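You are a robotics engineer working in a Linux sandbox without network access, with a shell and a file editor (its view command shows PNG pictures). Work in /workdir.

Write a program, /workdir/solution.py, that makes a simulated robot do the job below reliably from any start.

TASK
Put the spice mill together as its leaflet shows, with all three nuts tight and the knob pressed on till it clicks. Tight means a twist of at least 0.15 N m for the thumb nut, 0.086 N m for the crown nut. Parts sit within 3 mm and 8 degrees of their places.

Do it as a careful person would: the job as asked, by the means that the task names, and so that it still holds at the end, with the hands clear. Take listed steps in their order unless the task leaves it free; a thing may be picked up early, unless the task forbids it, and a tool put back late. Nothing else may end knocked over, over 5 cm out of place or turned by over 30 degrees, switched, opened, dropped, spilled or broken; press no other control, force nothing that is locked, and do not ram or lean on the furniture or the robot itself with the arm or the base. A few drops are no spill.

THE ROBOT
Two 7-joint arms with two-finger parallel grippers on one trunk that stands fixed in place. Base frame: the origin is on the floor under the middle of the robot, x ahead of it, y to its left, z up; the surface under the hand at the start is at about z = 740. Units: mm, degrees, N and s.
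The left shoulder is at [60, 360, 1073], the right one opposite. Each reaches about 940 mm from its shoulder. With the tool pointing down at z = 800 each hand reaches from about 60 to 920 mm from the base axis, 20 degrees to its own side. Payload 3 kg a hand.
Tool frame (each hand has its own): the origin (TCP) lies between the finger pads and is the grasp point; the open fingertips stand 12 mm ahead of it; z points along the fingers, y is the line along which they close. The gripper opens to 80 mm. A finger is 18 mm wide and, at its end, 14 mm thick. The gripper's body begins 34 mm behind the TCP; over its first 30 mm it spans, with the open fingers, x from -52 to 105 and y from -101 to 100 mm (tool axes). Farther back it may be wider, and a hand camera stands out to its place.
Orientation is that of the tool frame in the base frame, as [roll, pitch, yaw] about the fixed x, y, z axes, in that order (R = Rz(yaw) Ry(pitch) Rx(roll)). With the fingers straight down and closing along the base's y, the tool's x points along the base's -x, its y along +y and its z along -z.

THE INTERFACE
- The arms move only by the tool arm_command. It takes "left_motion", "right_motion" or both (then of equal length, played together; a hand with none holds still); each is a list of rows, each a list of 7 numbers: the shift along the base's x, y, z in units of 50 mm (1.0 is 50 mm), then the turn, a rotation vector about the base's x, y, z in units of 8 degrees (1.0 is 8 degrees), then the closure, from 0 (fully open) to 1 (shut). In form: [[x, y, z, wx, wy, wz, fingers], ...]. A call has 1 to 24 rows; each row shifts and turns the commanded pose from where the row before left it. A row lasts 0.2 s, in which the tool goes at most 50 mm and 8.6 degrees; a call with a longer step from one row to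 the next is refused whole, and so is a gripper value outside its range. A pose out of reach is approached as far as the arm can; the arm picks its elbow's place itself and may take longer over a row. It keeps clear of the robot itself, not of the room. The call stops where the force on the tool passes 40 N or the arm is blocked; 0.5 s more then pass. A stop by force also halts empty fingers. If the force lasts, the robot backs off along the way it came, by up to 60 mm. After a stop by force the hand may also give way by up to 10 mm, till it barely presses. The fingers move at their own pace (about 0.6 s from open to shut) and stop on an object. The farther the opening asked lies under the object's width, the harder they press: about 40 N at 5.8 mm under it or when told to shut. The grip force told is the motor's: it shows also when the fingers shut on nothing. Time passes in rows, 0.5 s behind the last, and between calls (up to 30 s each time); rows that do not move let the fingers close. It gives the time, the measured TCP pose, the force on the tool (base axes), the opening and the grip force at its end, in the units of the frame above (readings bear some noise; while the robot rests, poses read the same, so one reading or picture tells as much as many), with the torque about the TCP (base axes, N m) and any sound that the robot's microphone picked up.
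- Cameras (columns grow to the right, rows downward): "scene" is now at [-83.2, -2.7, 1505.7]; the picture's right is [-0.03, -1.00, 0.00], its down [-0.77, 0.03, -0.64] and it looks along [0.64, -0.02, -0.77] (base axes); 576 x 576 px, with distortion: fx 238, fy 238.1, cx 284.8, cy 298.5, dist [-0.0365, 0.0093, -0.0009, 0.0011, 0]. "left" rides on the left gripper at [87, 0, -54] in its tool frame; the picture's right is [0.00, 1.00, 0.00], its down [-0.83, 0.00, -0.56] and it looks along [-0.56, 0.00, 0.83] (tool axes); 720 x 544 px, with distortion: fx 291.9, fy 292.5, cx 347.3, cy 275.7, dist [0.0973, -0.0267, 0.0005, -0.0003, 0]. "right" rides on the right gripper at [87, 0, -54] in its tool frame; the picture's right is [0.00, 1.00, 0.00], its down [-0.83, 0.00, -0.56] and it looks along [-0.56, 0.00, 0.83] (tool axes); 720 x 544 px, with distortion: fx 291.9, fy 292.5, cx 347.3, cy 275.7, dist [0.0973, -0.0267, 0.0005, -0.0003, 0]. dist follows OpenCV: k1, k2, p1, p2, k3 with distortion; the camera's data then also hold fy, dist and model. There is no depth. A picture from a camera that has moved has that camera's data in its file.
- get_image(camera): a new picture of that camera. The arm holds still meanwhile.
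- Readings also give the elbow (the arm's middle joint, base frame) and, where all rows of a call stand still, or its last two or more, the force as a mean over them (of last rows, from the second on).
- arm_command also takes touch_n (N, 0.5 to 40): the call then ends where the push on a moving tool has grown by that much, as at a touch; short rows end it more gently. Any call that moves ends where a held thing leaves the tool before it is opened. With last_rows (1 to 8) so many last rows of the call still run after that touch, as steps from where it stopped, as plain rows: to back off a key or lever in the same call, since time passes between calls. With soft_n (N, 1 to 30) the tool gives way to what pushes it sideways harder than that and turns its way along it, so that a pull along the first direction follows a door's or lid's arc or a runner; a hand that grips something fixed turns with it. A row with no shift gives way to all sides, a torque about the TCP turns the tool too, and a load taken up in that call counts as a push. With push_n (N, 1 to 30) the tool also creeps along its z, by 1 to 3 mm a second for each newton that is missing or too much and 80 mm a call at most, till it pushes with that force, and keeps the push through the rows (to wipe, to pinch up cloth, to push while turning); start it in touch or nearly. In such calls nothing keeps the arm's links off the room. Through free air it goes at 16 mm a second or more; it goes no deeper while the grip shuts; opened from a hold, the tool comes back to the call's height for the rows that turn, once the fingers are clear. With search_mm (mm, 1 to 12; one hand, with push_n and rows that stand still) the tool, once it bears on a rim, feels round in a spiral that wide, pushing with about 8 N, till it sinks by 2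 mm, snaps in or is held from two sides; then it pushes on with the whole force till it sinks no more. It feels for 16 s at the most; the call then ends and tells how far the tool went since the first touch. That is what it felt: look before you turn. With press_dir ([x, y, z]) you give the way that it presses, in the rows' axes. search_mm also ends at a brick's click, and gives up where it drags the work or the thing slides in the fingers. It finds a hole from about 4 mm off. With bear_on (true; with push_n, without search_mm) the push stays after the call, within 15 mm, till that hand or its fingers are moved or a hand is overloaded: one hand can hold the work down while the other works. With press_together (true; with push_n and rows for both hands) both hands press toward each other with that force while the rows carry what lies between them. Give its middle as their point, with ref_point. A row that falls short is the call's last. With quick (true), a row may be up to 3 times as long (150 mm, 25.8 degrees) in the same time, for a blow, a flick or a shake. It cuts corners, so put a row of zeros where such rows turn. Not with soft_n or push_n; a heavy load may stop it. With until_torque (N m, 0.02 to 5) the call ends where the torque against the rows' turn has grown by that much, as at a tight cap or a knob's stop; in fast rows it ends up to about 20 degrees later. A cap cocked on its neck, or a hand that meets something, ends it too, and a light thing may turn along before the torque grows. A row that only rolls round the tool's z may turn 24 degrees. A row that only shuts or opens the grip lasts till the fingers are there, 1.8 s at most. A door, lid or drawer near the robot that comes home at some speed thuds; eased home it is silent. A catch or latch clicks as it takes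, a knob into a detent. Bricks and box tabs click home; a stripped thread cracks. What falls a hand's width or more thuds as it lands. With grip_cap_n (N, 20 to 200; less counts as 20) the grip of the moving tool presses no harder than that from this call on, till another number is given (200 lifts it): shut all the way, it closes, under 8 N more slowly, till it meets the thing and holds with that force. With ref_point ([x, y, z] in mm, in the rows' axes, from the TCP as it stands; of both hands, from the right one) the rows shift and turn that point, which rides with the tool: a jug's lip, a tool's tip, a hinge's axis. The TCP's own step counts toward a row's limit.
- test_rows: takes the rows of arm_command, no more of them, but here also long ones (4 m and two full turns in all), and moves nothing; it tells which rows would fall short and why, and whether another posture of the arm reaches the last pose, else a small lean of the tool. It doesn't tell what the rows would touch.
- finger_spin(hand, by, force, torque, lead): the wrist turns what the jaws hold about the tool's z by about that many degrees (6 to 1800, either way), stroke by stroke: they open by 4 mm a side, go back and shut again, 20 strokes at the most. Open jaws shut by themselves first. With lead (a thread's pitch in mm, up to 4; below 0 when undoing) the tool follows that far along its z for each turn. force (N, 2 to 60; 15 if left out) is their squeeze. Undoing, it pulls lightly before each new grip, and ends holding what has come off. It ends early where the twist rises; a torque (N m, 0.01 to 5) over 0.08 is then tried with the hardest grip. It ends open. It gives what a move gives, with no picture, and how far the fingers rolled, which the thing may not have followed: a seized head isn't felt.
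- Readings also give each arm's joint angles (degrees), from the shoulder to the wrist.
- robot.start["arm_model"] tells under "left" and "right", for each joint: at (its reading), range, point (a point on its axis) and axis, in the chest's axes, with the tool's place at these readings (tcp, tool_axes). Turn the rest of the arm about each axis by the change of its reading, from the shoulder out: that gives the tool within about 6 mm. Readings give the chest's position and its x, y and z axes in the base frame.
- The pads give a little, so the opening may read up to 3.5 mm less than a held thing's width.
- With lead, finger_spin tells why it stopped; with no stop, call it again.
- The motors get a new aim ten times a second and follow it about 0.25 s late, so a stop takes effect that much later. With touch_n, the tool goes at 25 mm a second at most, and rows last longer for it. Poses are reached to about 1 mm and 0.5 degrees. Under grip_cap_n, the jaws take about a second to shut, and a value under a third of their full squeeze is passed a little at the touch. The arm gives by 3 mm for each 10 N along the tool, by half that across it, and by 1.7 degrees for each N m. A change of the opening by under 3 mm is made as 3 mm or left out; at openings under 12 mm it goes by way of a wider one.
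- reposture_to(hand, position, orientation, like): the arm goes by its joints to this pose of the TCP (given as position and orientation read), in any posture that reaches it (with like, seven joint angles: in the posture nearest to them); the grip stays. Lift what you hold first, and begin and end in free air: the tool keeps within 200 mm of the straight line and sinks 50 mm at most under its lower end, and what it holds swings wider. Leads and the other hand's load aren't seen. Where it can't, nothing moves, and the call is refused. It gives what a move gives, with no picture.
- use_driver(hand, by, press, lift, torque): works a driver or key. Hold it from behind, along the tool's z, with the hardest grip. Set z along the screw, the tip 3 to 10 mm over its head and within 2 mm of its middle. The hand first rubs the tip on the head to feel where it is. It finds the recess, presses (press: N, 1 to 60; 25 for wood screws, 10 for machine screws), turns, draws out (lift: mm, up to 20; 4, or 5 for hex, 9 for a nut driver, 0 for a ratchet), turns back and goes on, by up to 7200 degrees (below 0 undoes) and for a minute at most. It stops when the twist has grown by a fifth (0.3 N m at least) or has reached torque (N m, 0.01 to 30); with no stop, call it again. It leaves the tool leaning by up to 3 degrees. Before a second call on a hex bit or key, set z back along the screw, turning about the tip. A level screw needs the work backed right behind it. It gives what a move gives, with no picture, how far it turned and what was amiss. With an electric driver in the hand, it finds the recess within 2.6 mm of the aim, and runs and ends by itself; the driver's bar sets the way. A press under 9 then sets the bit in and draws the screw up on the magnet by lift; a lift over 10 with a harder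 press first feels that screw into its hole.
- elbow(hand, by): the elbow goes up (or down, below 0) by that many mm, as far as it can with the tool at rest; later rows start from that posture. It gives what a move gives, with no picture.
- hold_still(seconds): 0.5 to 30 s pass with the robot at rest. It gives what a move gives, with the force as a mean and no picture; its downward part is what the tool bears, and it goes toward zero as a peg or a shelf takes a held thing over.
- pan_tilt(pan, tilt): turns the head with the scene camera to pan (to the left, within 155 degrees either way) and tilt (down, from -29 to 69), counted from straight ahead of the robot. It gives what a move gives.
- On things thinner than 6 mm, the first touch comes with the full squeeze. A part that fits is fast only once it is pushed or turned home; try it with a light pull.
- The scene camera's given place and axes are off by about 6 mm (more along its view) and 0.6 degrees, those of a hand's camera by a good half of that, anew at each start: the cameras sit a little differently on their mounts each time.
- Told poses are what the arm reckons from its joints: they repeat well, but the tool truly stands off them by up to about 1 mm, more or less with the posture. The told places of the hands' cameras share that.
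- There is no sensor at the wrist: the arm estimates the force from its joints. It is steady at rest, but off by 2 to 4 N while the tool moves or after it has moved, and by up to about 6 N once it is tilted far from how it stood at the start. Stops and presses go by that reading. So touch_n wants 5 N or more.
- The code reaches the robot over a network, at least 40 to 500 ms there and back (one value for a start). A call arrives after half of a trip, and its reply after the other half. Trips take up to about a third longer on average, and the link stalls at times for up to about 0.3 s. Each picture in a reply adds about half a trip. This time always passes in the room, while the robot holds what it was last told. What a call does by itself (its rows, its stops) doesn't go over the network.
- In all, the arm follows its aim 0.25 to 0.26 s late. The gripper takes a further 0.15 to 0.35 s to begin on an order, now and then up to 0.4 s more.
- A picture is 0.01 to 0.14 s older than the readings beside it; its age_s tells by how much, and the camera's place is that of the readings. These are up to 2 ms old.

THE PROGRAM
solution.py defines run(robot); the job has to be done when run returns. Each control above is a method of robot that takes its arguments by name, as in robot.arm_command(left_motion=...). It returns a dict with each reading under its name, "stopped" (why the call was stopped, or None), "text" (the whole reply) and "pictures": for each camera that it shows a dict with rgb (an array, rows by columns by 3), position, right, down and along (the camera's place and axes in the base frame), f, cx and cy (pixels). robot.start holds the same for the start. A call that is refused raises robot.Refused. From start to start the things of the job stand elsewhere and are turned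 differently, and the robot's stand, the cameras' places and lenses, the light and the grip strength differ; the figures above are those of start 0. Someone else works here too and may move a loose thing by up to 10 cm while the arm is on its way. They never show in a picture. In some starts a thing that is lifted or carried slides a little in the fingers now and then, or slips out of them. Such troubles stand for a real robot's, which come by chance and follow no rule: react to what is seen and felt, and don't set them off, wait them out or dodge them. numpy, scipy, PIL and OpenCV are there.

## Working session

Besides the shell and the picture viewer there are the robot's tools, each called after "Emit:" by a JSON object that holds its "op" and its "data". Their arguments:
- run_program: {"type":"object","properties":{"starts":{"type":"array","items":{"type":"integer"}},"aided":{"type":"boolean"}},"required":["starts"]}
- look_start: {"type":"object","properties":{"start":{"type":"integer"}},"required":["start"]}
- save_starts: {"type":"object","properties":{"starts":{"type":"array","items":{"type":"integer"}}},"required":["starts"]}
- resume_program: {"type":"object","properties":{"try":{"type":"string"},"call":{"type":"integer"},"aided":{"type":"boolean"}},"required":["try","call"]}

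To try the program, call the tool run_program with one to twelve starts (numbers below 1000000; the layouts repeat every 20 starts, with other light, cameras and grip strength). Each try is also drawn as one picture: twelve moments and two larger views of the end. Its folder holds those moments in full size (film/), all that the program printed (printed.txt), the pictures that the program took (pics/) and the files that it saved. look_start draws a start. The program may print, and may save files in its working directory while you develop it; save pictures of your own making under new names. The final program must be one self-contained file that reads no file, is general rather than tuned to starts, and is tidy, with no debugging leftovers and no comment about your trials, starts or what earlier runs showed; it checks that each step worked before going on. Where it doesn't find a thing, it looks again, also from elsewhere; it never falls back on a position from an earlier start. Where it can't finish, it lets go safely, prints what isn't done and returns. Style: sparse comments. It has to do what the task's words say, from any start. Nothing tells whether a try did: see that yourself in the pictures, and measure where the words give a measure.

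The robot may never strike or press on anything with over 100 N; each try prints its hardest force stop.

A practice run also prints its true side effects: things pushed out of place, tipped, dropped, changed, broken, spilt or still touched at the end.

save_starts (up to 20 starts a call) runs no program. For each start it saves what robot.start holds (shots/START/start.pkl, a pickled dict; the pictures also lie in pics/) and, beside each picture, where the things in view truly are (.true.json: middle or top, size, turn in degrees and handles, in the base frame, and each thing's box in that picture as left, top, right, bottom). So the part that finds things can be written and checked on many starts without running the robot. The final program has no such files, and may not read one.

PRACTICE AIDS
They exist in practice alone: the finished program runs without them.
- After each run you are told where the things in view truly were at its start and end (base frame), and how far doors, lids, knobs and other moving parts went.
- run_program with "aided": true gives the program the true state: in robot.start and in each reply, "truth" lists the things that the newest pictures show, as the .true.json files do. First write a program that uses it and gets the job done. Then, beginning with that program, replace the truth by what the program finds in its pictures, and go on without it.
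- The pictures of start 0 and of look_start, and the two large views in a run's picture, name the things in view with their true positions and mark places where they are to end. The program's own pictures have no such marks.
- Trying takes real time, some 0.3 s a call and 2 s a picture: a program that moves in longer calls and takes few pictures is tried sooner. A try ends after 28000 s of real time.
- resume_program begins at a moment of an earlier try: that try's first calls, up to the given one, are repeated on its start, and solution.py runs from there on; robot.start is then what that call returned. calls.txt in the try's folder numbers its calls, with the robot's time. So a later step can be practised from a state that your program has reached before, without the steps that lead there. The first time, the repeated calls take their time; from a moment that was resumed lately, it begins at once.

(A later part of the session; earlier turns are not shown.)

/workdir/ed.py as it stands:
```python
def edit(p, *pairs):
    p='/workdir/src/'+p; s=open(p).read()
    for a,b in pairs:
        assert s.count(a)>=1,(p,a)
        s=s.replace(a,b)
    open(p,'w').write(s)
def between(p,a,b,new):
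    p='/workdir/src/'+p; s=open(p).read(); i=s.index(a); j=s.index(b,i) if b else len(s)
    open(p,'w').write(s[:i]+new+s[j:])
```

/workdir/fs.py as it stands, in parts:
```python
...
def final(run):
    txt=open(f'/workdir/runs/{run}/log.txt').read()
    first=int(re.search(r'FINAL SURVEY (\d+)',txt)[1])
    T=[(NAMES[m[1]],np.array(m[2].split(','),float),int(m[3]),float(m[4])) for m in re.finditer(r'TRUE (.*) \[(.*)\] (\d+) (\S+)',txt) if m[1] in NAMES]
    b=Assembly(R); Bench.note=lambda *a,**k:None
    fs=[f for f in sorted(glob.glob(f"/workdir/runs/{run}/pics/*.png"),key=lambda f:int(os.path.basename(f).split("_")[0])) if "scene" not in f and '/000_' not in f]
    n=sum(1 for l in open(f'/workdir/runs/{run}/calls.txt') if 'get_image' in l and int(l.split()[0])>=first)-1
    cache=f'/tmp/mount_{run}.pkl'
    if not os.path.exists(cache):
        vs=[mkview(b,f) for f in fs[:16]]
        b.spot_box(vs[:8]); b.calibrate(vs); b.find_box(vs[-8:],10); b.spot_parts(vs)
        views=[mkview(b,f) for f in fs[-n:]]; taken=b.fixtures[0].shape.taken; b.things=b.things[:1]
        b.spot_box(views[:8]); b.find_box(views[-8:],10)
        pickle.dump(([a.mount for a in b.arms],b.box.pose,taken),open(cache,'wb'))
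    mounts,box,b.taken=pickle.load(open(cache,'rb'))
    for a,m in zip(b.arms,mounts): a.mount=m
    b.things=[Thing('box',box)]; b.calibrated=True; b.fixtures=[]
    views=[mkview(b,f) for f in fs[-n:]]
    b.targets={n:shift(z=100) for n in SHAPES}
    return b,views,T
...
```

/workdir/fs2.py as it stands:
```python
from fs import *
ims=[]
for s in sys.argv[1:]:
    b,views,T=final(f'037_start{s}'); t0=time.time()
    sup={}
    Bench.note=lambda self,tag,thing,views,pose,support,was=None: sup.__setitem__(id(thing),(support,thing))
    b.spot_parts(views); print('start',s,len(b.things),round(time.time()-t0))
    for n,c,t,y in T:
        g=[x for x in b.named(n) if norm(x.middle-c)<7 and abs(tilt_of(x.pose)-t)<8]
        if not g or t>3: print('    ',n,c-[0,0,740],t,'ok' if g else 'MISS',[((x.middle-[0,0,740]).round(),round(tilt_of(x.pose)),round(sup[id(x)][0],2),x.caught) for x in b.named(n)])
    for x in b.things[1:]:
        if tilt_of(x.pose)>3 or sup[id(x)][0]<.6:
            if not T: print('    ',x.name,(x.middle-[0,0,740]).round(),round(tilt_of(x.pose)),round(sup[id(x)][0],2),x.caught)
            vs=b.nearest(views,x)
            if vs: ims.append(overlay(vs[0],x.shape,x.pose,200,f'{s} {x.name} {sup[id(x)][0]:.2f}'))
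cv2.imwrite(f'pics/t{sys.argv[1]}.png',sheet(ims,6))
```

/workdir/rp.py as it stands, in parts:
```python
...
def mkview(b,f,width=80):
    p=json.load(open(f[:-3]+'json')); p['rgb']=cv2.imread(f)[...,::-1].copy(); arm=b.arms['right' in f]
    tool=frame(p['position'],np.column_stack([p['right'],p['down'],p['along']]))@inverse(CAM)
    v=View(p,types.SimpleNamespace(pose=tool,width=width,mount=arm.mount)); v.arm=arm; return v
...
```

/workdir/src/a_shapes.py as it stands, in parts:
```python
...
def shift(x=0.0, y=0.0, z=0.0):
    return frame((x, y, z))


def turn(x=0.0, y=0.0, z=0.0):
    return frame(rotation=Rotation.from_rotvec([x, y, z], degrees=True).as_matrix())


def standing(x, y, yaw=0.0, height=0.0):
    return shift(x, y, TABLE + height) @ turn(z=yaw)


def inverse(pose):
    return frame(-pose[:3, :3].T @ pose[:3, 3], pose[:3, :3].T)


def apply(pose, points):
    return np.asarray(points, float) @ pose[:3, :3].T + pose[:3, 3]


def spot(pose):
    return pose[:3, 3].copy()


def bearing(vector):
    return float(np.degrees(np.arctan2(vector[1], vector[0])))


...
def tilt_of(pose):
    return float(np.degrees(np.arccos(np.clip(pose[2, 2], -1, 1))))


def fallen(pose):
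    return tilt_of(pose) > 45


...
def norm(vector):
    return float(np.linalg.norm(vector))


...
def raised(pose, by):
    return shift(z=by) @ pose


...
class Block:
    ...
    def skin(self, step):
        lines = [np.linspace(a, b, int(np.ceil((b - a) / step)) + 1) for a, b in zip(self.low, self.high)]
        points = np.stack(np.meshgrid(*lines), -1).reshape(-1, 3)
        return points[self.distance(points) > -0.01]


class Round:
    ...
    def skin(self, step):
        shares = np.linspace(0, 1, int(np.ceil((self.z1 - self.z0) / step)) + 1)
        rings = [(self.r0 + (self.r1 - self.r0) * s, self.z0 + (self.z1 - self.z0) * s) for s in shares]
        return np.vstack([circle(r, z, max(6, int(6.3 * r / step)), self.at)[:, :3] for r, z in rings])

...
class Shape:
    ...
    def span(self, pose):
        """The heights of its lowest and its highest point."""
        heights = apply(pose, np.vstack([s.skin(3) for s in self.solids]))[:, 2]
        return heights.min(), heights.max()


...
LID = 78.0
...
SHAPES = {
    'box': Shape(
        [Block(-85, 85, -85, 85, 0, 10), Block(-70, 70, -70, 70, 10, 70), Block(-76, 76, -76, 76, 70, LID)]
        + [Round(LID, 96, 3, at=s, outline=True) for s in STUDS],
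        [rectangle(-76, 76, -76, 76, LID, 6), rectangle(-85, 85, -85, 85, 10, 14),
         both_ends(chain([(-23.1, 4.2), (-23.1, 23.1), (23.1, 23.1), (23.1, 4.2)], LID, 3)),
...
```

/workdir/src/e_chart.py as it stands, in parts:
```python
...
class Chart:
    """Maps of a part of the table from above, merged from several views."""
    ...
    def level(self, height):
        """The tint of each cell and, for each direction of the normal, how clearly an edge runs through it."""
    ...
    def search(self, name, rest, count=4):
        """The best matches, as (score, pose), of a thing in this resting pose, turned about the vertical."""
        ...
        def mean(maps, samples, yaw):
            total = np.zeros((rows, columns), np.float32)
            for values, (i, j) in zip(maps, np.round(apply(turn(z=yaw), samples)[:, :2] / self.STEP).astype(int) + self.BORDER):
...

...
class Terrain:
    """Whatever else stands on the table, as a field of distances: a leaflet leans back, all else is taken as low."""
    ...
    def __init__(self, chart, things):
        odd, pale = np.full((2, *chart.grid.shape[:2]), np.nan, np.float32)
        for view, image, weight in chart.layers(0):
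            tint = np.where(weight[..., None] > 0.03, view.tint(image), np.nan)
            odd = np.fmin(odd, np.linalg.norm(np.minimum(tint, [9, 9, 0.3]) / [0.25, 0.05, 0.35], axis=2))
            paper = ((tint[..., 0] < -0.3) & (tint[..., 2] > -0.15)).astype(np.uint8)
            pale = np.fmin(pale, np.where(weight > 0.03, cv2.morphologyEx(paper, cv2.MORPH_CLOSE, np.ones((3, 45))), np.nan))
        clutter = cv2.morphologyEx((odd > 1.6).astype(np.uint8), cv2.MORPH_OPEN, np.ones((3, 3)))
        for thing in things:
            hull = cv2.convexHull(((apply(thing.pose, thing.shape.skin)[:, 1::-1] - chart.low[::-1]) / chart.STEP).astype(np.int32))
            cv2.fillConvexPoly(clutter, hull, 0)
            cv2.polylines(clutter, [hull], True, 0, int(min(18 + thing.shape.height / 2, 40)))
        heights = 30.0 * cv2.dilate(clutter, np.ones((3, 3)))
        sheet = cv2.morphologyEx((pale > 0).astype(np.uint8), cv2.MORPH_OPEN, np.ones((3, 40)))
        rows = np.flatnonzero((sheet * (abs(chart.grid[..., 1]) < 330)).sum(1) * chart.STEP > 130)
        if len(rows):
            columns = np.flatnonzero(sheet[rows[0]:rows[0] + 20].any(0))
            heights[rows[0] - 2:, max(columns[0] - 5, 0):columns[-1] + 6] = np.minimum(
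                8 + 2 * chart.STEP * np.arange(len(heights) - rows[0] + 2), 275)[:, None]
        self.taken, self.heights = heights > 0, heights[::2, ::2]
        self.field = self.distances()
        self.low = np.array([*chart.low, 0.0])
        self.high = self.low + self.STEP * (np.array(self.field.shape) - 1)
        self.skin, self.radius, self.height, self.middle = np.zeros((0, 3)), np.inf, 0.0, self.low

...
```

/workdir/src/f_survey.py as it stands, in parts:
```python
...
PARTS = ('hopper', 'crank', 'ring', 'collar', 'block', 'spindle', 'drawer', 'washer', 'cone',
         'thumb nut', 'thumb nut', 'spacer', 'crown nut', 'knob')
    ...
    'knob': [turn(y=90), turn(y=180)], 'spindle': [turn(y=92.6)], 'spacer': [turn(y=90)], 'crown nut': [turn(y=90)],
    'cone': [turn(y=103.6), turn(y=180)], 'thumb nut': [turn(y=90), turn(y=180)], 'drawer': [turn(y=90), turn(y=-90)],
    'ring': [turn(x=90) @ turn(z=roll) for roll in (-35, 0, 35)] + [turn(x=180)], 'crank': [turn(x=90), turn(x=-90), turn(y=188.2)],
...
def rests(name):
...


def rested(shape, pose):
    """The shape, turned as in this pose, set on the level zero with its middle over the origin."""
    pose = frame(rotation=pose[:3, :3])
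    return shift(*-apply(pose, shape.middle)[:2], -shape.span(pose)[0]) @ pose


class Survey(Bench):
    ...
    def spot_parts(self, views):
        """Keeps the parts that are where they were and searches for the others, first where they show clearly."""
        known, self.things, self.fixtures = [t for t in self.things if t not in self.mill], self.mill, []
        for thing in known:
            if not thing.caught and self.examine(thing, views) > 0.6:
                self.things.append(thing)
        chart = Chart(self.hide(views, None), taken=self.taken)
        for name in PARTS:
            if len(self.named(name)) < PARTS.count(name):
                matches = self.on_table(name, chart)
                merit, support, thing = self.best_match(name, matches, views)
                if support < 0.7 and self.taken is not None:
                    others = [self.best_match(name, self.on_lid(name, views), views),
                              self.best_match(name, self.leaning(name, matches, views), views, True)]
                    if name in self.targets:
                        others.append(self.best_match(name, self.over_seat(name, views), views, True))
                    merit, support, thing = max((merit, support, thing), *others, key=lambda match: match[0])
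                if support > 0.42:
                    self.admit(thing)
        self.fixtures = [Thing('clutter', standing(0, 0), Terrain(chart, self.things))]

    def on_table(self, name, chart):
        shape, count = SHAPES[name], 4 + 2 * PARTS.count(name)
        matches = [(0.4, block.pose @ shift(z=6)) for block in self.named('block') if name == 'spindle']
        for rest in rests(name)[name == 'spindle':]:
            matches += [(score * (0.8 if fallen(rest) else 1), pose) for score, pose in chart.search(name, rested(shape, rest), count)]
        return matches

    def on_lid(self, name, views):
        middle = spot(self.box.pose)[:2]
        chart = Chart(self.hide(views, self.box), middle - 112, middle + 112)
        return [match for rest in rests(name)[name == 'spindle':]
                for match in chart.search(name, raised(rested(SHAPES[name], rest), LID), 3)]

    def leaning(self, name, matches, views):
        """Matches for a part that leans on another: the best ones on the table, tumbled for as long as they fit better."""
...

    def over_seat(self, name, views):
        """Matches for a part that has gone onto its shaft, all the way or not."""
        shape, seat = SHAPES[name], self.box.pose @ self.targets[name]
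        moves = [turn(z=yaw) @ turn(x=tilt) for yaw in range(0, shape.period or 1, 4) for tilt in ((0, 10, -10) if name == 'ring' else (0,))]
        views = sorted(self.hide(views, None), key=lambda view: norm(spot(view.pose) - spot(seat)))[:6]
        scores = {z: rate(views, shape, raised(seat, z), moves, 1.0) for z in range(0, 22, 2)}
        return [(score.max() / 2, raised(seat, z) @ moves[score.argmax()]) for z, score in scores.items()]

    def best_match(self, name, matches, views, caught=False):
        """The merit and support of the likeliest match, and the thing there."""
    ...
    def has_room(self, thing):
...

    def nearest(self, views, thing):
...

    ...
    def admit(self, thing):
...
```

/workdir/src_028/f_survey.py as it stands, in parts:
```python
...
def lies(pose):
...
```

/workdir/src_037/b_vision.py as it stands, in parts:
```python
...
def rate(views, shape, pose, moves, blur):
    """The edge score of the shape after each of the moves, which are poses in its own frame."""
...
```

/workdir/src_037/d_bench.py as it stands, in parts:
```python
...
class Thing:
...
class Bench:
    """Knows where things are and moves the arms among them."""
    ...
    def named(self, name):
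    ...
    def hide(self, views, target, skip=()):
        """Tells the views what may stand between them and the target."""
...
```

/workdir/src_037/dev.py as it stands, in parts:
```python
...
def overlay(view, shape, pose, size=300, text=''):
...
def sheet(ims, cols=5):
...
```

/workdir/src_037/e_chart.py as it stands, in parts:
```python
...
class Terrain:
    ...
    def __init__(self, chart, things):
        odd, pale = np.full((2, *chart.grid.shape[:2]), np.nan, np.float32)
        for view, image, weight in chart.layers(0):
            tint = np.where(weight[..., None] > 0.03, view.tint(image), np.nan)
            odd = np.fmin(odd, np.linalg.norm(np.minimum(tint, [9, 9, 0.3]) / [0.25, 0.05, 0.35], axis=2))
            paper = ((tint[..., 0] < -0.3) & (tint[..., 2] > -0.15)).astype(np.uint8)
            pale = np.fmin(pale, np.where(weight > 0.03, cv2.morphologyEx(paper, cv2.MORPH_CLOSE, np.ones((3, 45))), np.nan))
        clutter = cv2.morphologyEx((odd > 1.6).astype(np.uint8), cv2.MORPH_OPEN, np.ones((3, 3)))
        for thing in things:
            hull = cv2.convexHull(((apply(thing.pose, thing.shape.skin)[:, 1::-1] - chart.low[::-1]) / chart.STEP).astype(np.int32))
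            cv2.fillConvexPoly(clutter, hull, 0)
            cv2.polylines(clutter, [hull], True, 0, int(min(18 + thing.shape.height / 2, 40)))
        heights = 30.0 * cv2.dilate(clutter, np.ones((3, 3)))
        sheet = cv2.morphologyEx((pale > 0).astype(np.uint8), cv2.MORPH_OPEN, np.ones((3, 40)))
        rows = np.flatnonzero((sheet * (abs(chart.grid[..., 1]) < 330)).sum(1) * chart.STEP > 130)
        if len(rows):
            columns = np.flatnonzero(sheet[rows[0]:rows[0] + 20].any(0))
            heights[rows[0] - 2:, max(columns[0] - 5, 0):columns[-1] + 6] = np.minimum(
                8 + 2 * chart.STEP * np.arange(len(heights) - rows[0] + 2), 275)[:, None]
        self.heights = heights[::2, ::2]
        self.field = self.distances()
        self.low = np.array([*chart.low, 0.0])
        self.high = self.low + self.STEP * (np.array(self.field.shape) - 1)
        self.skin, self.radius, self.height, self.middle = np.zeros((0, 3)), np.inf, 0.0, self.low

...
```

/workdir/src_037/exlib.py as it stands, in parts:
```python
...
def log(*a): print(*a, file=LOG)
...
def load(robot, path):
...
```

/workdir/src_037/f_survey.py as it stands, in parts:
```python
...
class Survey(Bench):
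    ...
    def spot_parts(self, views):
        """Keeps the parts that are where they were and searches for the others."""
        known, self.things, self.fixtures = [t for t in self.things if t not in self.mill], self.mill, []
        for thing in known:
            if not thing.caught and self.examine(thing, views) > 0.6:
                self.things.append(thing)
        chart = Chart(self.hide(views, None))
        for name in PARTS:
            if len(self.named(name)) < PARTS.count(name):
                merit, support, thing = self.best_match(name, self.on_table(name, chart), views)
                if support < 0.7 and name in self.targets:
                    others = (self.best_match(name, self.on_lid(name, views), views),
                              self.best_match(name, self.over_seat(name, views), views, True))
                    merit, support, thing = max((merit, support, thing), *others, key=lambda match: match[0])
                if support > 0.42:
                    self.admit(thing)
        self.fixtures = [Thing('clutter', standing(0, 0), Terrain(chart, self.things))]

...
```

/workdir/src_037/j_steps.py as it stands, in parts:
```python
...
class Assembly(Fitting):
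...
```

View /workdir/pics/t.png

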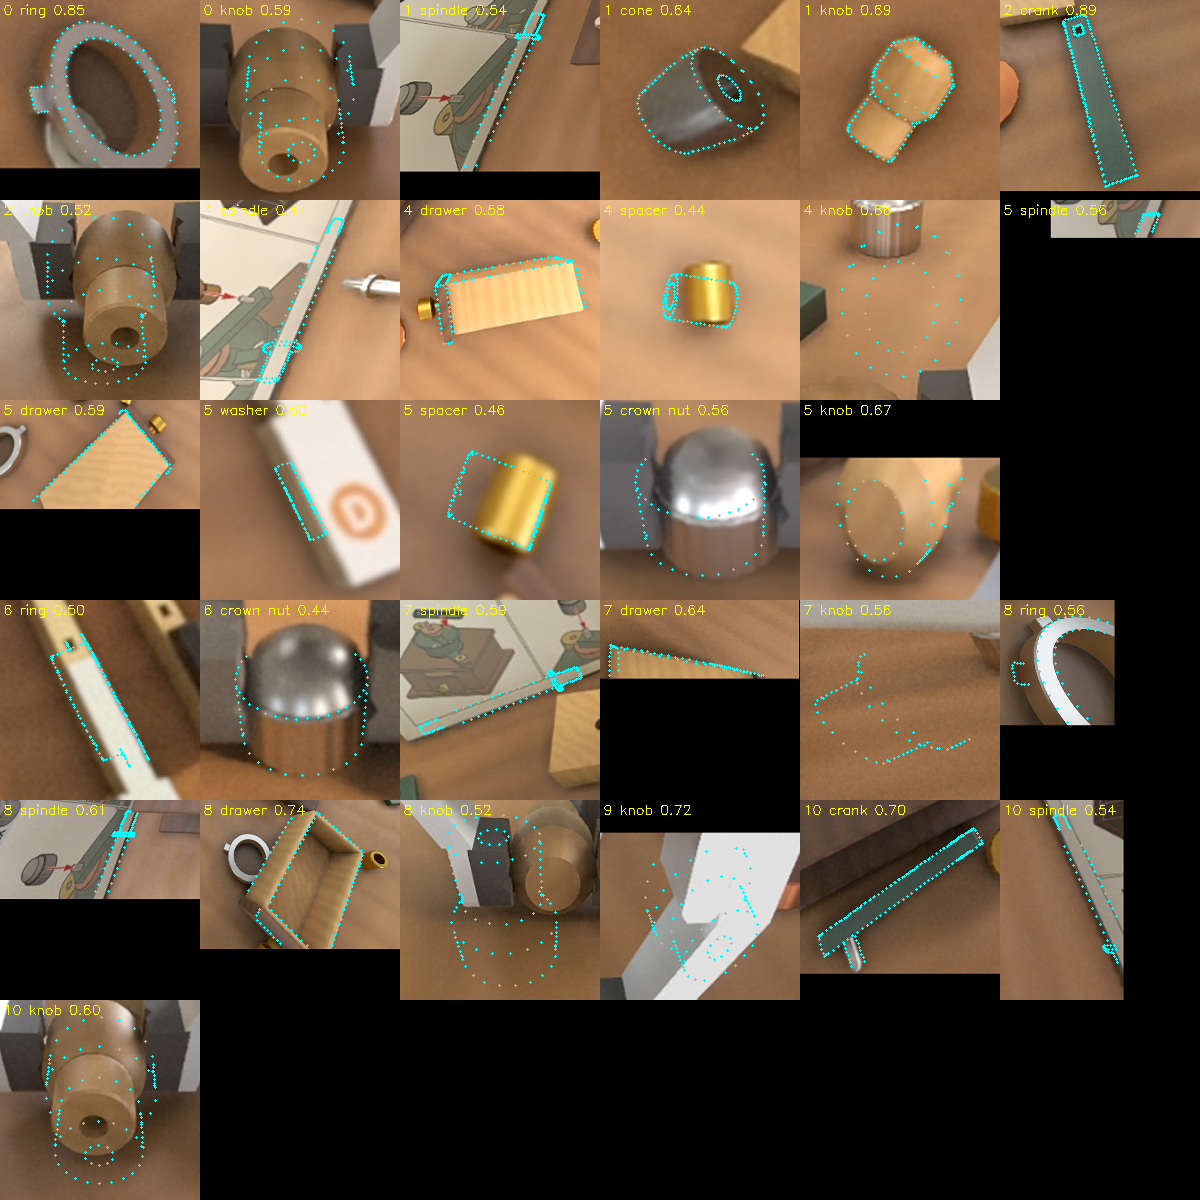

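```bash
cd /workdir; awk '$1>=225' runs/037_start8/calls.txt | grep -c get_image; tail -3 runs/037_start8/calls.txt; tail -45 runs/037_start8/log.txt | head -3 | cut -c1-100; python3 - <<'E'
from fs import *
ims=[]
for s in (1,0):
    m,box,taken=pickle.load(open(f'/tmp/mount_037_start{s}.pkl','rb')); print(taken.shape,taken.dtype,taken.mean())
    ims.append(taken[::-1,::-1].astype(np.uint8)*255)
cv2.imwrite('pics/t.png',np.hstack(ims))
E
```

```text
19
269 420.0 s arm_command
270 420.1 s get_image
271 450.1 s get_image
#52 c270 spotted thumb nut [766.15 -255.41 0.15 yaw 0.00 tilt 0.00] d=[0.52 0.59 0.15] r=[ 0. -0.  0
#52 c270 spotted spacer [590.32 -127.34 0.31 yaw -0.00 tilt 0.00] d=[0.32 0.66 0.31] r=[ 0. -0. -0.]
#52 c270 spotted crown nut [626.26 -183.66 0.78 yaw 0.00 tilt 0.00] d=[0.26 0.34 0.78] r=[ 0. -0.  0
(400, 600) bool 0.1562125
(400, 600) bool 0.16049583333333334
```

View /workdir/pics/t.png

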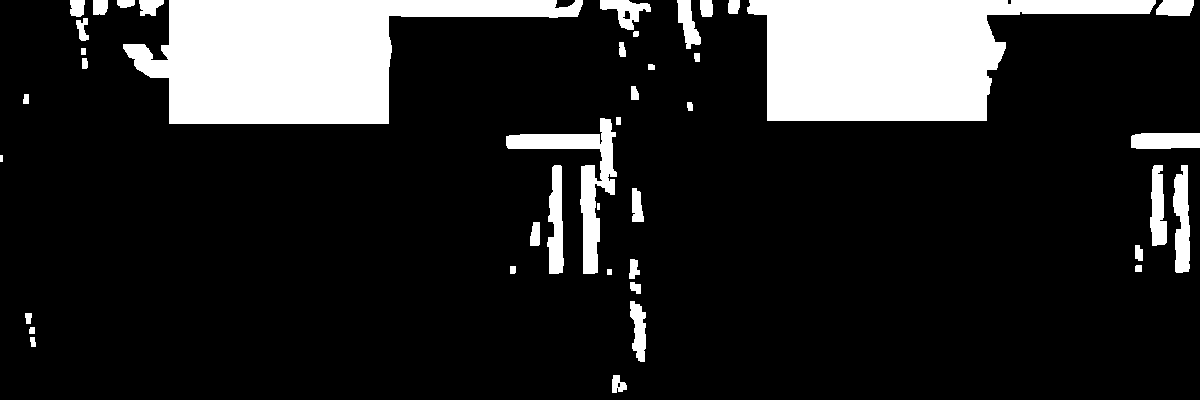

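```bash
cd /workdir; sed -i 's/int(l.split()\[0\])>=first)-1/int(l.split()[0])>first)-1/' fs.py; python3 - <<'E'
from fs import *
ims=[]
for s in (1,5,6,9):
    run=f'037_start{s}'
    b=Assembly(R); Bench.note=lambda *a,**k:None
    fs=[f for f in sorted(glob.glob(f"/workdir/runs/{run}/pics/*.png"),key=lambda f:int(os.path.basename(f).split("_")[0])) if "scene" not in f and '/000_' not in f]
    mounts,box,_=pickle.load(open(f'/tmp/mount_{run}.pkl','rb'))
    for a,m in zip(b.arms,mounts): a.mount=m
    ch=Chart([mkview(b,f) for f in fs[:16]])
    e=np.max([ch.level(z)[1].max(0) for z in (3,9)],0)[64:-64,64:-64]
    ims.append(np.dstack([e,e,np.where(e>70,255,e)])[::-1,::-1])
cv2.imwrite('pics/t.png',sheet(ims,2))
E
```

```text
(no output)
```

View /workdir/pics/t.png

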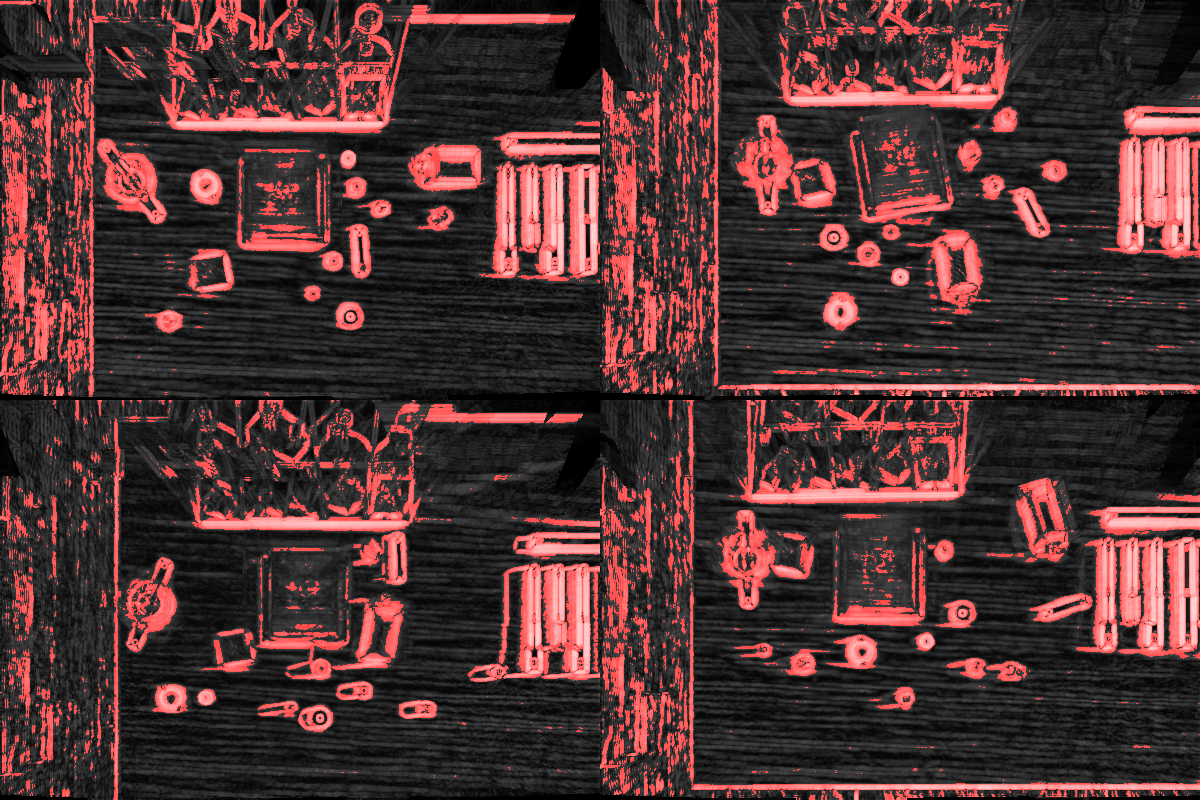

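```bash
cd /workdir; python3 - <<'E'
from ed import *
edit('e_chart.py',
("""        for thing in things:
            hull = cv2.convexHull(((apply(thing.pose, thing.shape.skin)[:, 1::-1] - chart.low[::-1]) / chart.STEP).astype(np.int32))
            cv2.fillConvexPoly(clutter, hull, 0)
            cv2.polylines(clutter, [hull], True, 0, int(min(18 + thing.shape.height / 2, 40)))
""","""        edges = chart.level(6)[1].max(0)[chart.BORDER:-chart.BORDER, chart.BORDER:-chart.BORDER]
        edges = cv2.morphologyEx((edges > 110).astype(np.uint8), cv2.MORPH_OPEN, np.ones((2, 2)))
        for thing, layer in itertools.product(things, (clutter, edges)):
            hull = cv2.convexHull(((apply(thing.pose, thing.shape.skin)[:, 1::-1] - chart.low[::-1]) / chart.STEP).astype(np.int32))
            cv2.fillConvexPoly(layer, hull, 0)
            cv2.polylines(layer, [hull], True, 0, int(min(18 + thing.shape.height / 2, 40)))
"""),
("        self.taken, self.heights = heights > 0, heights[::2, ::2]\n","""        self.heights = heights[::2, ::2]
        self.taken = cv2.dilate(edges, np.ones((7, 7))) + heights > 0
"""))
between('f_survey.py',"        for name in PARTS:\n            if len(self.named(name)) < PARTS.count(name):\n                matches","    def on_lid",'''        for name in PARTS:
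            if len(self.named(name)) < PARTS.count(name):
                self.spot_part(name, chart, views)
        self.fixtures = [Thing('clutter', standing(0, 0), Terrain(chart, self.things))]

    def spot_part(self, name, chart, views):
        """A part that was seen before may have fallen since: then it is looked for in more ways."""
        seen = self.taken is not None
        matches = [(0.4, block.pose @ shift(z=6)) for block in self.named('block') if name == 'spindle']
        for rest in rests(name)[name == 'spindle':None if seen else 1 + (name == 'knob')]:
            found = chart.search(name, rested(SHAPES[name], rest), 4 + 2 * PARTS.count(name))
            matches += [(score * (0.8 if fallen(rest) else 1), pose) for score, pose in found]
        best = [self.best_match(name, matches, views)]
        if seen and best[0][1] < 0.7:
            best += [self.best_match(name, self.on_lid(name, views), views),
                     self.best_match(name, self.leaning(name, matches, views), views, True)]
            if name in self.targets:
                best.append(self.best_match(name, self.over_seat(name, views), views, True))
        _, support, thing = max(best, key=lambda match: match[0])
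        if support > 0.42:
            self.admit(thing)

''')
edit('f_survey.py',("searches for the others, first where they show clearly.","searches for the others."))
E
rm /tmp/mount_*; sed -i "s/    b.spot_parts(views); print('start'/    b.spot_parts(views); pickle.dump([(t.name,t.pose,t.caught) for t in b.things],open(f'\/tmp\/found_{s}.pkl','wb')); print('start'/" fs2.py
export OMP_NUM_THREADS=1 OPENBLAS_NUM_THREADS=1; (python3 -u fs2.py 0 1 2 4 5 > /tmp/a.txt 2>&1 &  python3 -u fs2.py 6 7 8 9 10 > /tmp/b.txt 2>&1; wait); cat /tmp/a.txt /tmp/b.txt;  python3 -c "
import cv2,numpy as np
cv2.imwrite('pics/t.png',np.vstack([cv2.imread('pics/t0.png'),cv2.imread('pics/t6.png')]))"
```

```text
Still running in the background as job /tmp/bash_jobs.1000/cd713b3f0f85 (pid 20919).
```

```bash
cat /tmp/a.txt /tmp/b.txt
```

```text
start 0 15 120
     ring [468.  99.  11.] 8 ok [(array([468.,  98.,  11.]), 7, 0.85, True)]
     spacer [526.  90.   7.] 90 MISS [(array([522.,  86.,  11.]), 60, 0.45, True)]
     collar [528.   0.   4.] 180 MISS [(array([528.,  -1.,   4.]), 0, 0.84, False)]
     knob [396.  31.  13.] 90 ok [(array([397.,  31.,  13.]), 90, 0.72, False)]
start 1 15 93
     spindle [476.  38.   6.] 93 ok [(array([475.,  40.,   6.]), 93, 0.42, False)]
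     cone [466. 201.  14.] 100 ok [(array([465., 201.,  13.]), 104, 0.64, False)]
     knob [ 623. -283.   13.] 90 ok [(array([ 622., -283.,   13.]), 90, 0.69, False)]
start 2 14 95
     spindle [720.  96.  84.] 93 MISS []
     spacer [394. 187.   7.] 90 MISS [(array([ 919., -258.,   10.]), 42, 0.5, True)]
     crank [629. 232.   5.] 171 ok [(array([629., 232.,   5.]), 172, 0.89, False)]
     knob [539.   4.  12.] 77 ok [(array([539.,   3.,  13.]), 76, 0.71, True)]
start 4 15 139
     spindle [755. -41.   6.] 93 0.45 False
     drawer [ 523. -221.   32.] 90 0.58 False
     spacer [499. 259.   8.] 90 0.44 False
     knob [ 747. -241.   13.] 75 0.8 True
start 5 13 102
     drawer [504. -16.  20.] 0 0.59 False
     washer [ 591. -453.   11.] 72 0.61 True
     spacer [579.   7.   8.] 90 0.46 False
start 6 14 143
     ring [508. 140.  22.] 90 MISS [(array([ 805., -164.,   23.]), 135, 0.45, True)]
     knob [ 757. -142.   13.] 90 MISS []
start 7 15 101
     spindle [647.  -1.  84.] 93 0.49 False
     drawer [ 485. -120.   32.] 90 0.64 False
     knob [ 665. -151.   13.] 75 0.66 True
start 8 15 142
     drawer [522. -67.  29.] 18 ok [(array([522., -67.,  27.]), 18, 0.74, True)]
     spindle [646. 183.  19.] 108 MISS [(array([815.,  81.,   6.]), 93, 0.46, False)]
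     knob [478.  52.  17.] 180 ok [(array([478.,  52.,  17.]), 180, 0.66, False)]
start 9 15 81
     spindle [688. 196.   6.] 93 ok [(array([688., 196.,   6.]), 93, 0.61, False)]
     knob [ 579. -174.   13.] 79 ok [(array([ 580., -174.,   14.]), 80, 0.75, True)]
start 10 13 96
     drawer [572. -72.  68.] 53 MISS []
     spindle [756. 148.  20.] 110 MISS []
     crank [493.  46.   9.] 90 ok [(array([492.,  46.,   9.]), 90, 0.7, False)]
     knob [ 628. -355.   13.] 90 ok [(array([ 627., -354.,   13.]), 90, 0.74, False)]
```

View /workdir/pics/t.png

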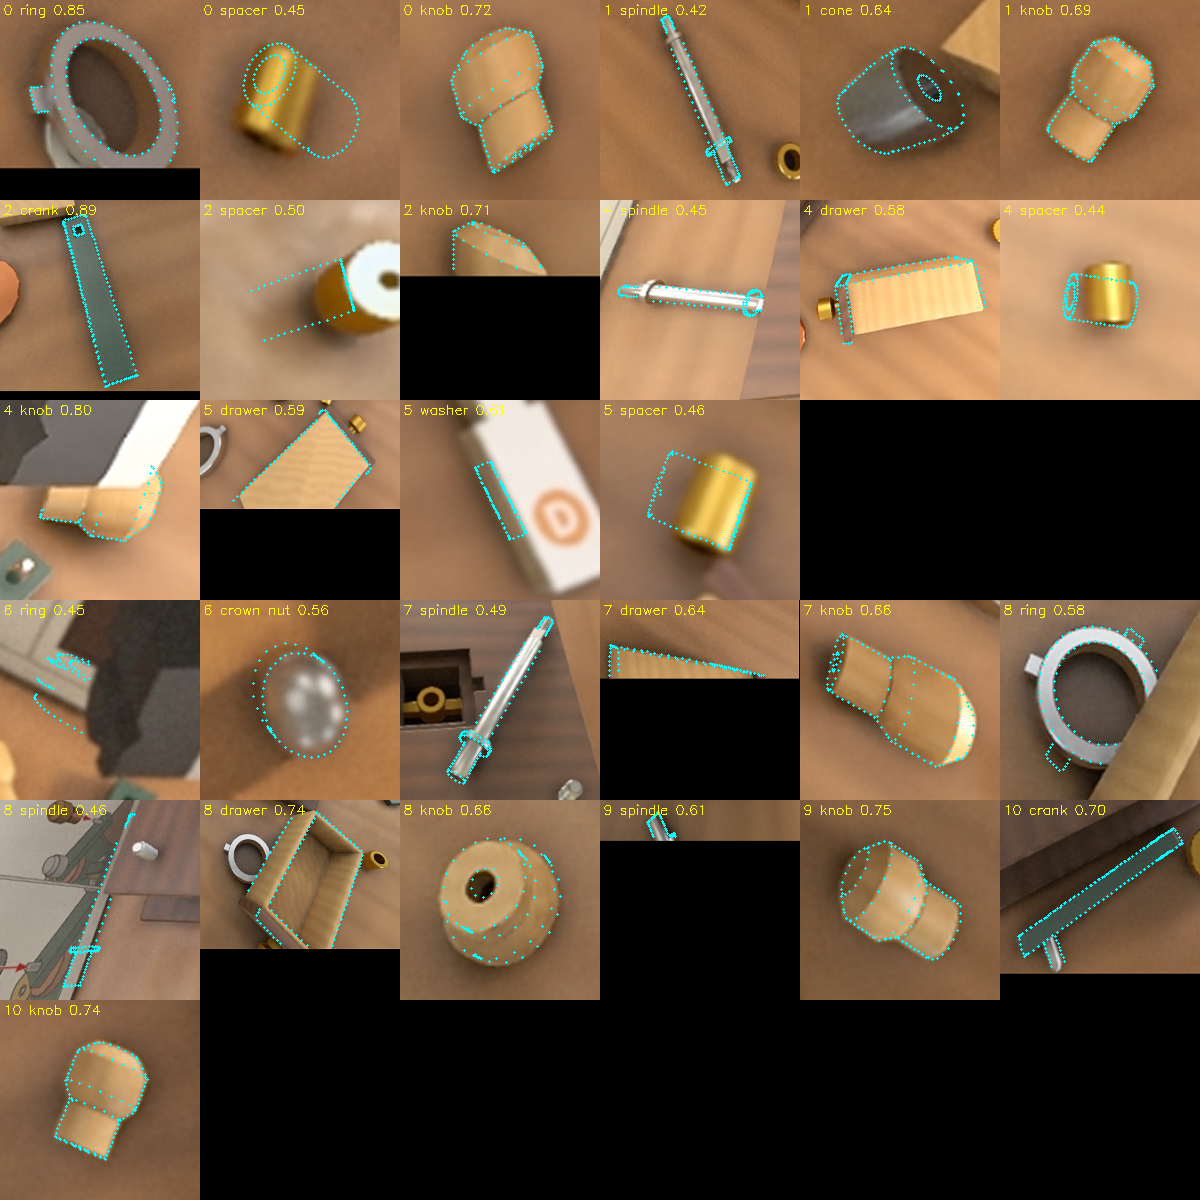

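```bash
cd /workdir; python3 - <<'E'
from ed import *
between('f_survey.py',"    def spot_part(self","    def over_seat",'''    def spot_part(self, name, chart, views):
        """A part that was seen before may have fallen since: then it is looked for in more ways."""
        seen = self.taken is not None
        matches = [(0.4, block.pose @ shift(z=6)) for block in self.named('block') if name == 'spindle']
        for rest in rests(name)[name == 'spindle':None if seen else 1 + (name == 'knob')]:
            found = chart.search(name, rested(SHAPES[name], rest), 4 + 2 * PARTS.count(name))
            matches += [(score * (0.8 if fallen(rest) else 1), pose) for score, pose in found]
        best = [self.best_match(name, matches, views)]
        if seen and best[0][1] < 0.7:
            matches += self.on_lid(name, views)
            for pose in self.tumbled(name, matches, views):
                best.append(self.best_match(name, [(0.5, pose)], views, not at_rest(name, pose)))
            if name in self.targets:
                best.append(self.best_match(name, self.over_seat(name, views), views, True))
        _, support, thing = max(best, key=lambda match: match[0])
        if support > 0.42:
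            self.admit(thing)

    def on_lid(self, name, views):
        middle = spot(self.box.pose)[:2]
        chart = Chart(self.hide(views, self.box), middle - 112, middle + 112)
        return [match for rest in rests(name)[name == 'spindle':]
                for match in chart.search(name, raised(rested(SHAPES[name], rest), LID), 3)]

    def tumbled(self, name, matches, views):
        """The poses that fit best at the places of the best matches, however the part lies or leans there."""
        shape, dice, places = SHAPES[name], np.random.default_rng(self.surveys), []
        size = min(norm(shape.high - shape.low) / 8, 12)

        def climb(pose, spread, count):
            noise = spread * dice.normal(size=(count, 5)) * np.linspace(0, 1.5, count)[:, None]
            poses = np.tile(np.eye(4), (count, 1, 1))
            poses[:, :3, :3] = Rotation.from_rotvec(12 * noise[:, :3], degrees=True).as_matrix() @ pose[:3, :3]
            poses[:, :2, 3] = apply(pose, shape.middle)[:2] + size * noise[:, 3:] - poses[:, :2, :3] @ shape.middle
            poses[:, 2, 3] = floor - (poses[:, 2, :3] @ shape.skin.T).min(1)
            scores = rate(near, shape, pose, inverse(pose) @ poses, 0.6 + 2 * spread)
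            return scores.max(), poses[scores.argmax()]

        for _, pose in sorted(matches, key=lambda match: -match[0]):
            thing = Thing(name, pose)
            if len(places) < 4 and all(norm(thing.middle - place) > 3 * size for place in places) and self.has_room(thing):
                places.append(thing.middle)
                near, floor = self.nearest(views, thing), shape.span(pose)[0]
                found = [(0, shift(*thing.middle[:2], floor) @ turn(z=yaw) @ rested(shape, rest)) for rest in rests(name)
                         for yaw in range(0, 360 if lies(rest) else max(shape.period, 1), 20)]
                for spread, keep in ((1, 12), (1, 8), (0.6, 6), (0.6, 4), (0.3, 3), (0.3, 3), (0.15, 3), (0.1, 2)):
                    found = sorted((climb(pose, spread, 200) for _, pose in found), key=lambda match: -match[0])[:keep]
                self.log.append((thing.middle, found))
                yield from (pose for _, pose in found)

''')
edit('f_survey.py',("def rested(shape, pose):",'''def at_rest(name, pose):
    return min(abs(tilt_of(pose) - tilt_of(rest)) for rest in rests(name)) < 5


def rested(shape, pose):'''),
("'drawer': [turn(y=90), turn(y=-90)]","'drawer': [turn(y=90), turn(y=-90), turn(y=180)]"))
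E
cat > fs3.py <<'E'
from fs import *
ims=[]
for case in sys.argv[2:]:
    s,name=case.split(':'); name=name.replace('_',' ')
    b,views,T=final(f'037_start{s}'); t0=time.time(); b.log=[]
    for n,p,c in pickle.load(open(f'/tmp/found_{s}.pkl','rb'))[1:]:
        if n!=name and not (c and n in('washer','spacer','ring') and tilt_of(p)>20) and not (n=='spindle' and p[0,3]>790): b.things.append(Thing(n,p))
    sup=[]
    Bench.note=lambda self,tag,thing,views,pose,support,was=None: sup.append((support,thing))
    chart=Chart(b.hide(views,None),taken=b.taken); b.spot_part(name,chart,views)
    print(case,round(time.time()-t0),'s TRUE',[(c-[0,0,740],t) for n,c,t,y in T if n==name],'FOUND',[((x.middle-[0,0,740]).round(),round(tilt_of(x.pose)),round(bearing(x.pose[:3,2])),[round(q,2) for q,t in sup if t is x],x.caught) for x in b.named(name)])
    for m,f in b.log: print('      ',(m-[0,0,740]).round(),[(round(float(sc),2),round(tilt_of(p)),round(bearing(p[:3,2]))) for sc,p in f])
    for x in b.named(name):
        for v in (b.nearest(views,x)*3)[:3]: ims.append(overlay(v,x.shape,x.pose,200,f'{case}'))
cv2.imwrite(f'pics/t{sys.argv[1]}.png',sheet(ims,6))
E
cat > go3.sh <<'E'
export OMP_NUM_THREADS=1 OPENBLAS_NUM_THREADS=1; (python3 -u fs3.py 0 $1 > /tmp/a.txt 2>&1 &  python3 -u fs3.py 6 $2 > /tmp/b.txt 2>&1; wait); cat /tmp/a.txt /tmp/b.txt;  python3 -c "
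import cv2,numpy as np
cv2.imwrite('pics/t.png',np.vstack([cv2.imread('pics/t0.png'),cv2.imread('pics/t6.png')]))"
E
bash go3.sh "0:spacer 1:spindle 2:spindle 2:spacer 4:spindle 4:spacer" "5:drawer 6:ring 8:spindle 10:drawer 10:spindle 6:knob"
```

```text
0:spacer 22 s TRUE [(array([526.,  90.,   7.]), 90)] FOUND [(array([525.,  90.,   7.]), 89, -61, [0.59], False)]
       [526.  88.   8.] [(0.39, 90, 120), (0.39, 89, -60)]
       [630.  -6.  86.] [(0.34, 115, 179), (0.34, 65, -1)]
       [644.  -8.  86.] [(0.36, 120, 179), (0.36, 60, -1)]
       [512.  90.   8.] [(0.39, 90, -60), (0.39, 90, -60)]
1:spindle 25 s TRUE [(array([476.,  38.,   6.]), 93)] FOUND [(array([474.,  39.,   8.]), 90, 61, [0.48], False)]
       [518. 176.  57.] [(0.24, 8, 86), (0.23, 8, 90)]
       [760.  39.  84.] [(0.23, 99, -83), (0.22, 98, -83)]
       [474.  38.   6.] [(0.35, 89, 61), (0.34, 90, 61)]
       [ 912. -180.    6.] [(0.33, 26, -1), (0.33, 26, -1)]
2:spindle 27 s TRUE [(array([720.,  96.,  84.]), 93)] FOUND []
       [716. 251.  57.] [(0.29, 20, 131), (0.2, 94, 177)]
       [720.  94.  84.] [(0.35, 89, 83), (0.35, 89, 84)]
       [840.  56.  84.] [(0.24, 90, -92), (0.24, 102, -78)]
       [ 650. -458.    6.] [(0.35, 73, 175), (0.35, 73, 175)]
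2:spacer 22 s TRUE [(array([394., 187.,   7.]), 90)] FOUND [(array([394., 186.,   8.]), 90, 159, [0.75], False)]
       [392. 186.   8.] [(0.37, 90, 159), (0.37, 90, 159)]
       [ 634. -458.    8.] [(0.43, 108, 89), (0.43, 72, -91)]
       [702. 108.  86.] [(0.28, 92, 174), (0.28, 88, -6)]
       [700.  88.  86.] [(0.29, 89, -6), (0.28, 89, 174)]
4:spindle 24 s TRUE [] FOUND [(array([ 856., -250.,   49.]), 18, 24, [0.49], True)]
       [758.  72.  57.] [(0.37, 80, -94), (0.37, 105, -65)]
       [760. -42.   6.] [(0.38, 85, 168), (0.38, 76, 108)]
       [1022. -498.    6.] [(0.25, 90, 88), (0.25, 90, 88)]
       [ 884. -260.    6.] [(0.38, 21, 14), (0.38, 22, 13)]
4:spacer 22 s TRUE [] FOUND [(array([502., 256.,   7.]), 90, 21, [0.8], False)]
       [500. 252.  10.] [(0.42, 89, -160), (0.42, 90, 20)]
       [603. -30.  86.] [(0.38, 121, 177), (0.33, 89, 180)]
       [605. -46.  86.] [(0.37, 59, -3), (0.32, 102, -92)]
       [593. -54.  86.] [(0.33, 123, -93), (0.32, 88, -8)]
5:drawer 40 s TRUE [] FOUND [(array([511., -20.,  21.]), 1, 70, [0.67], False)]
       [504. -18.  20.] [(0.53, 3, 60), (0.5, 0, -56)]
       [530.   6.  32.] [(0.5, 1, 73), (0.5, 1, 70)]
       [582.  12.  32.] [(0.23, 82, 70), (0.22, 80, 78)]
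       [554. -94.  32.] [(0.22, 81, -111), (0.21, 80, -113)]
6:ring 88 s TRUE [(array([508., 140.,  22.]), 90)] FOUND [(array([ 804., -162.,   24.]), 43, 0, [0.66], True)]
       [746. -86. 100.] [(0.34, 56, 0), (0.34, 56, -1)]
       [746. -12. 100.] [(0.3, 46, 0), (0.3, 46, 0)]
       [798. -88.  22.] [(0.44, 56, -1), (0.43, 56, -1)]
       [ 798. -168.   22.] [(0.51, 44, 2), (0.48, 45, -1)]
8:spindle 25 s TRUE [(array([646., 183.,  19.]), 108)] FOUND [(array([814., 114.,   7.]), 95, 86, [0.59], False)]
       [691. 217.  57.] [(0.3, 77, -6), (0.22, 102, 105)]
       [814. 106.   6.] [(0.48, 116, 61), (0.42, 95, 86)]
       [769. -37.  84.] [(0.24, 31, -176), (0.24, 31, -176)]
       [814. -72.   6.] [(0.43, 99, -81), (0.42, 99, -81)]
10:drawer 35 s TRUE [(array([572., -72.,  68.]), 53)] FOUND [(array([ 567., -535.,   38.]), 37, -85, [0.49], True)]
       [545.  14.  98.] [(0.19, 174, 3), (0.17, 103, -85)]
       [603. -32.  98.] [(0.16, 21, -107), (0.16, 23, -115)]
       [ 562. -536.   20.] [(0.51, 37, -85), (0.41, 10, 34)]
       [ 670. -534.   20.] [(0.46, 8, 92), (0.45, 9, 94)]
10:spindle 22 s TRUE [(array([756., 148.,  20.]), 110)] FOUND [(array([817., 163.,  12.]), 92, -89, [0.46], False)]
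       [742. 193.  57.] [(0.38, 92, -88), (0.34, 86, -98)]
       [ 624. -412.    6.] [(0.36, 100, -6), (0.36, 82, 179)]
       [1020. -130.    6.] [(0.31, 73, -115), (0.3, 113, 54)]
       [ 562. -416.    6.] [(0.35, 15, 126), (0.34, 15, 127)]
6:knob 24 s TRUE [(array([ 757., -142.,   13.]), 90)] FOUND [(array([ 757., -143.,   14.]), 94, 46, [0.62], False)]
       [ 756. -142.   17.] [(0.25, 92, 48), (0.25, 94, 46)]
       [978. 334.  17.] [(0.16, 96, -72), (0.13, 140, 174)]
       [ 736. -498.   13.] [(0.34, 140, -51), (0.34, 103, -84)]
       [ 736. -532.   13.] [(0.33, 104, -84), (0.29, 75, 102)]
```

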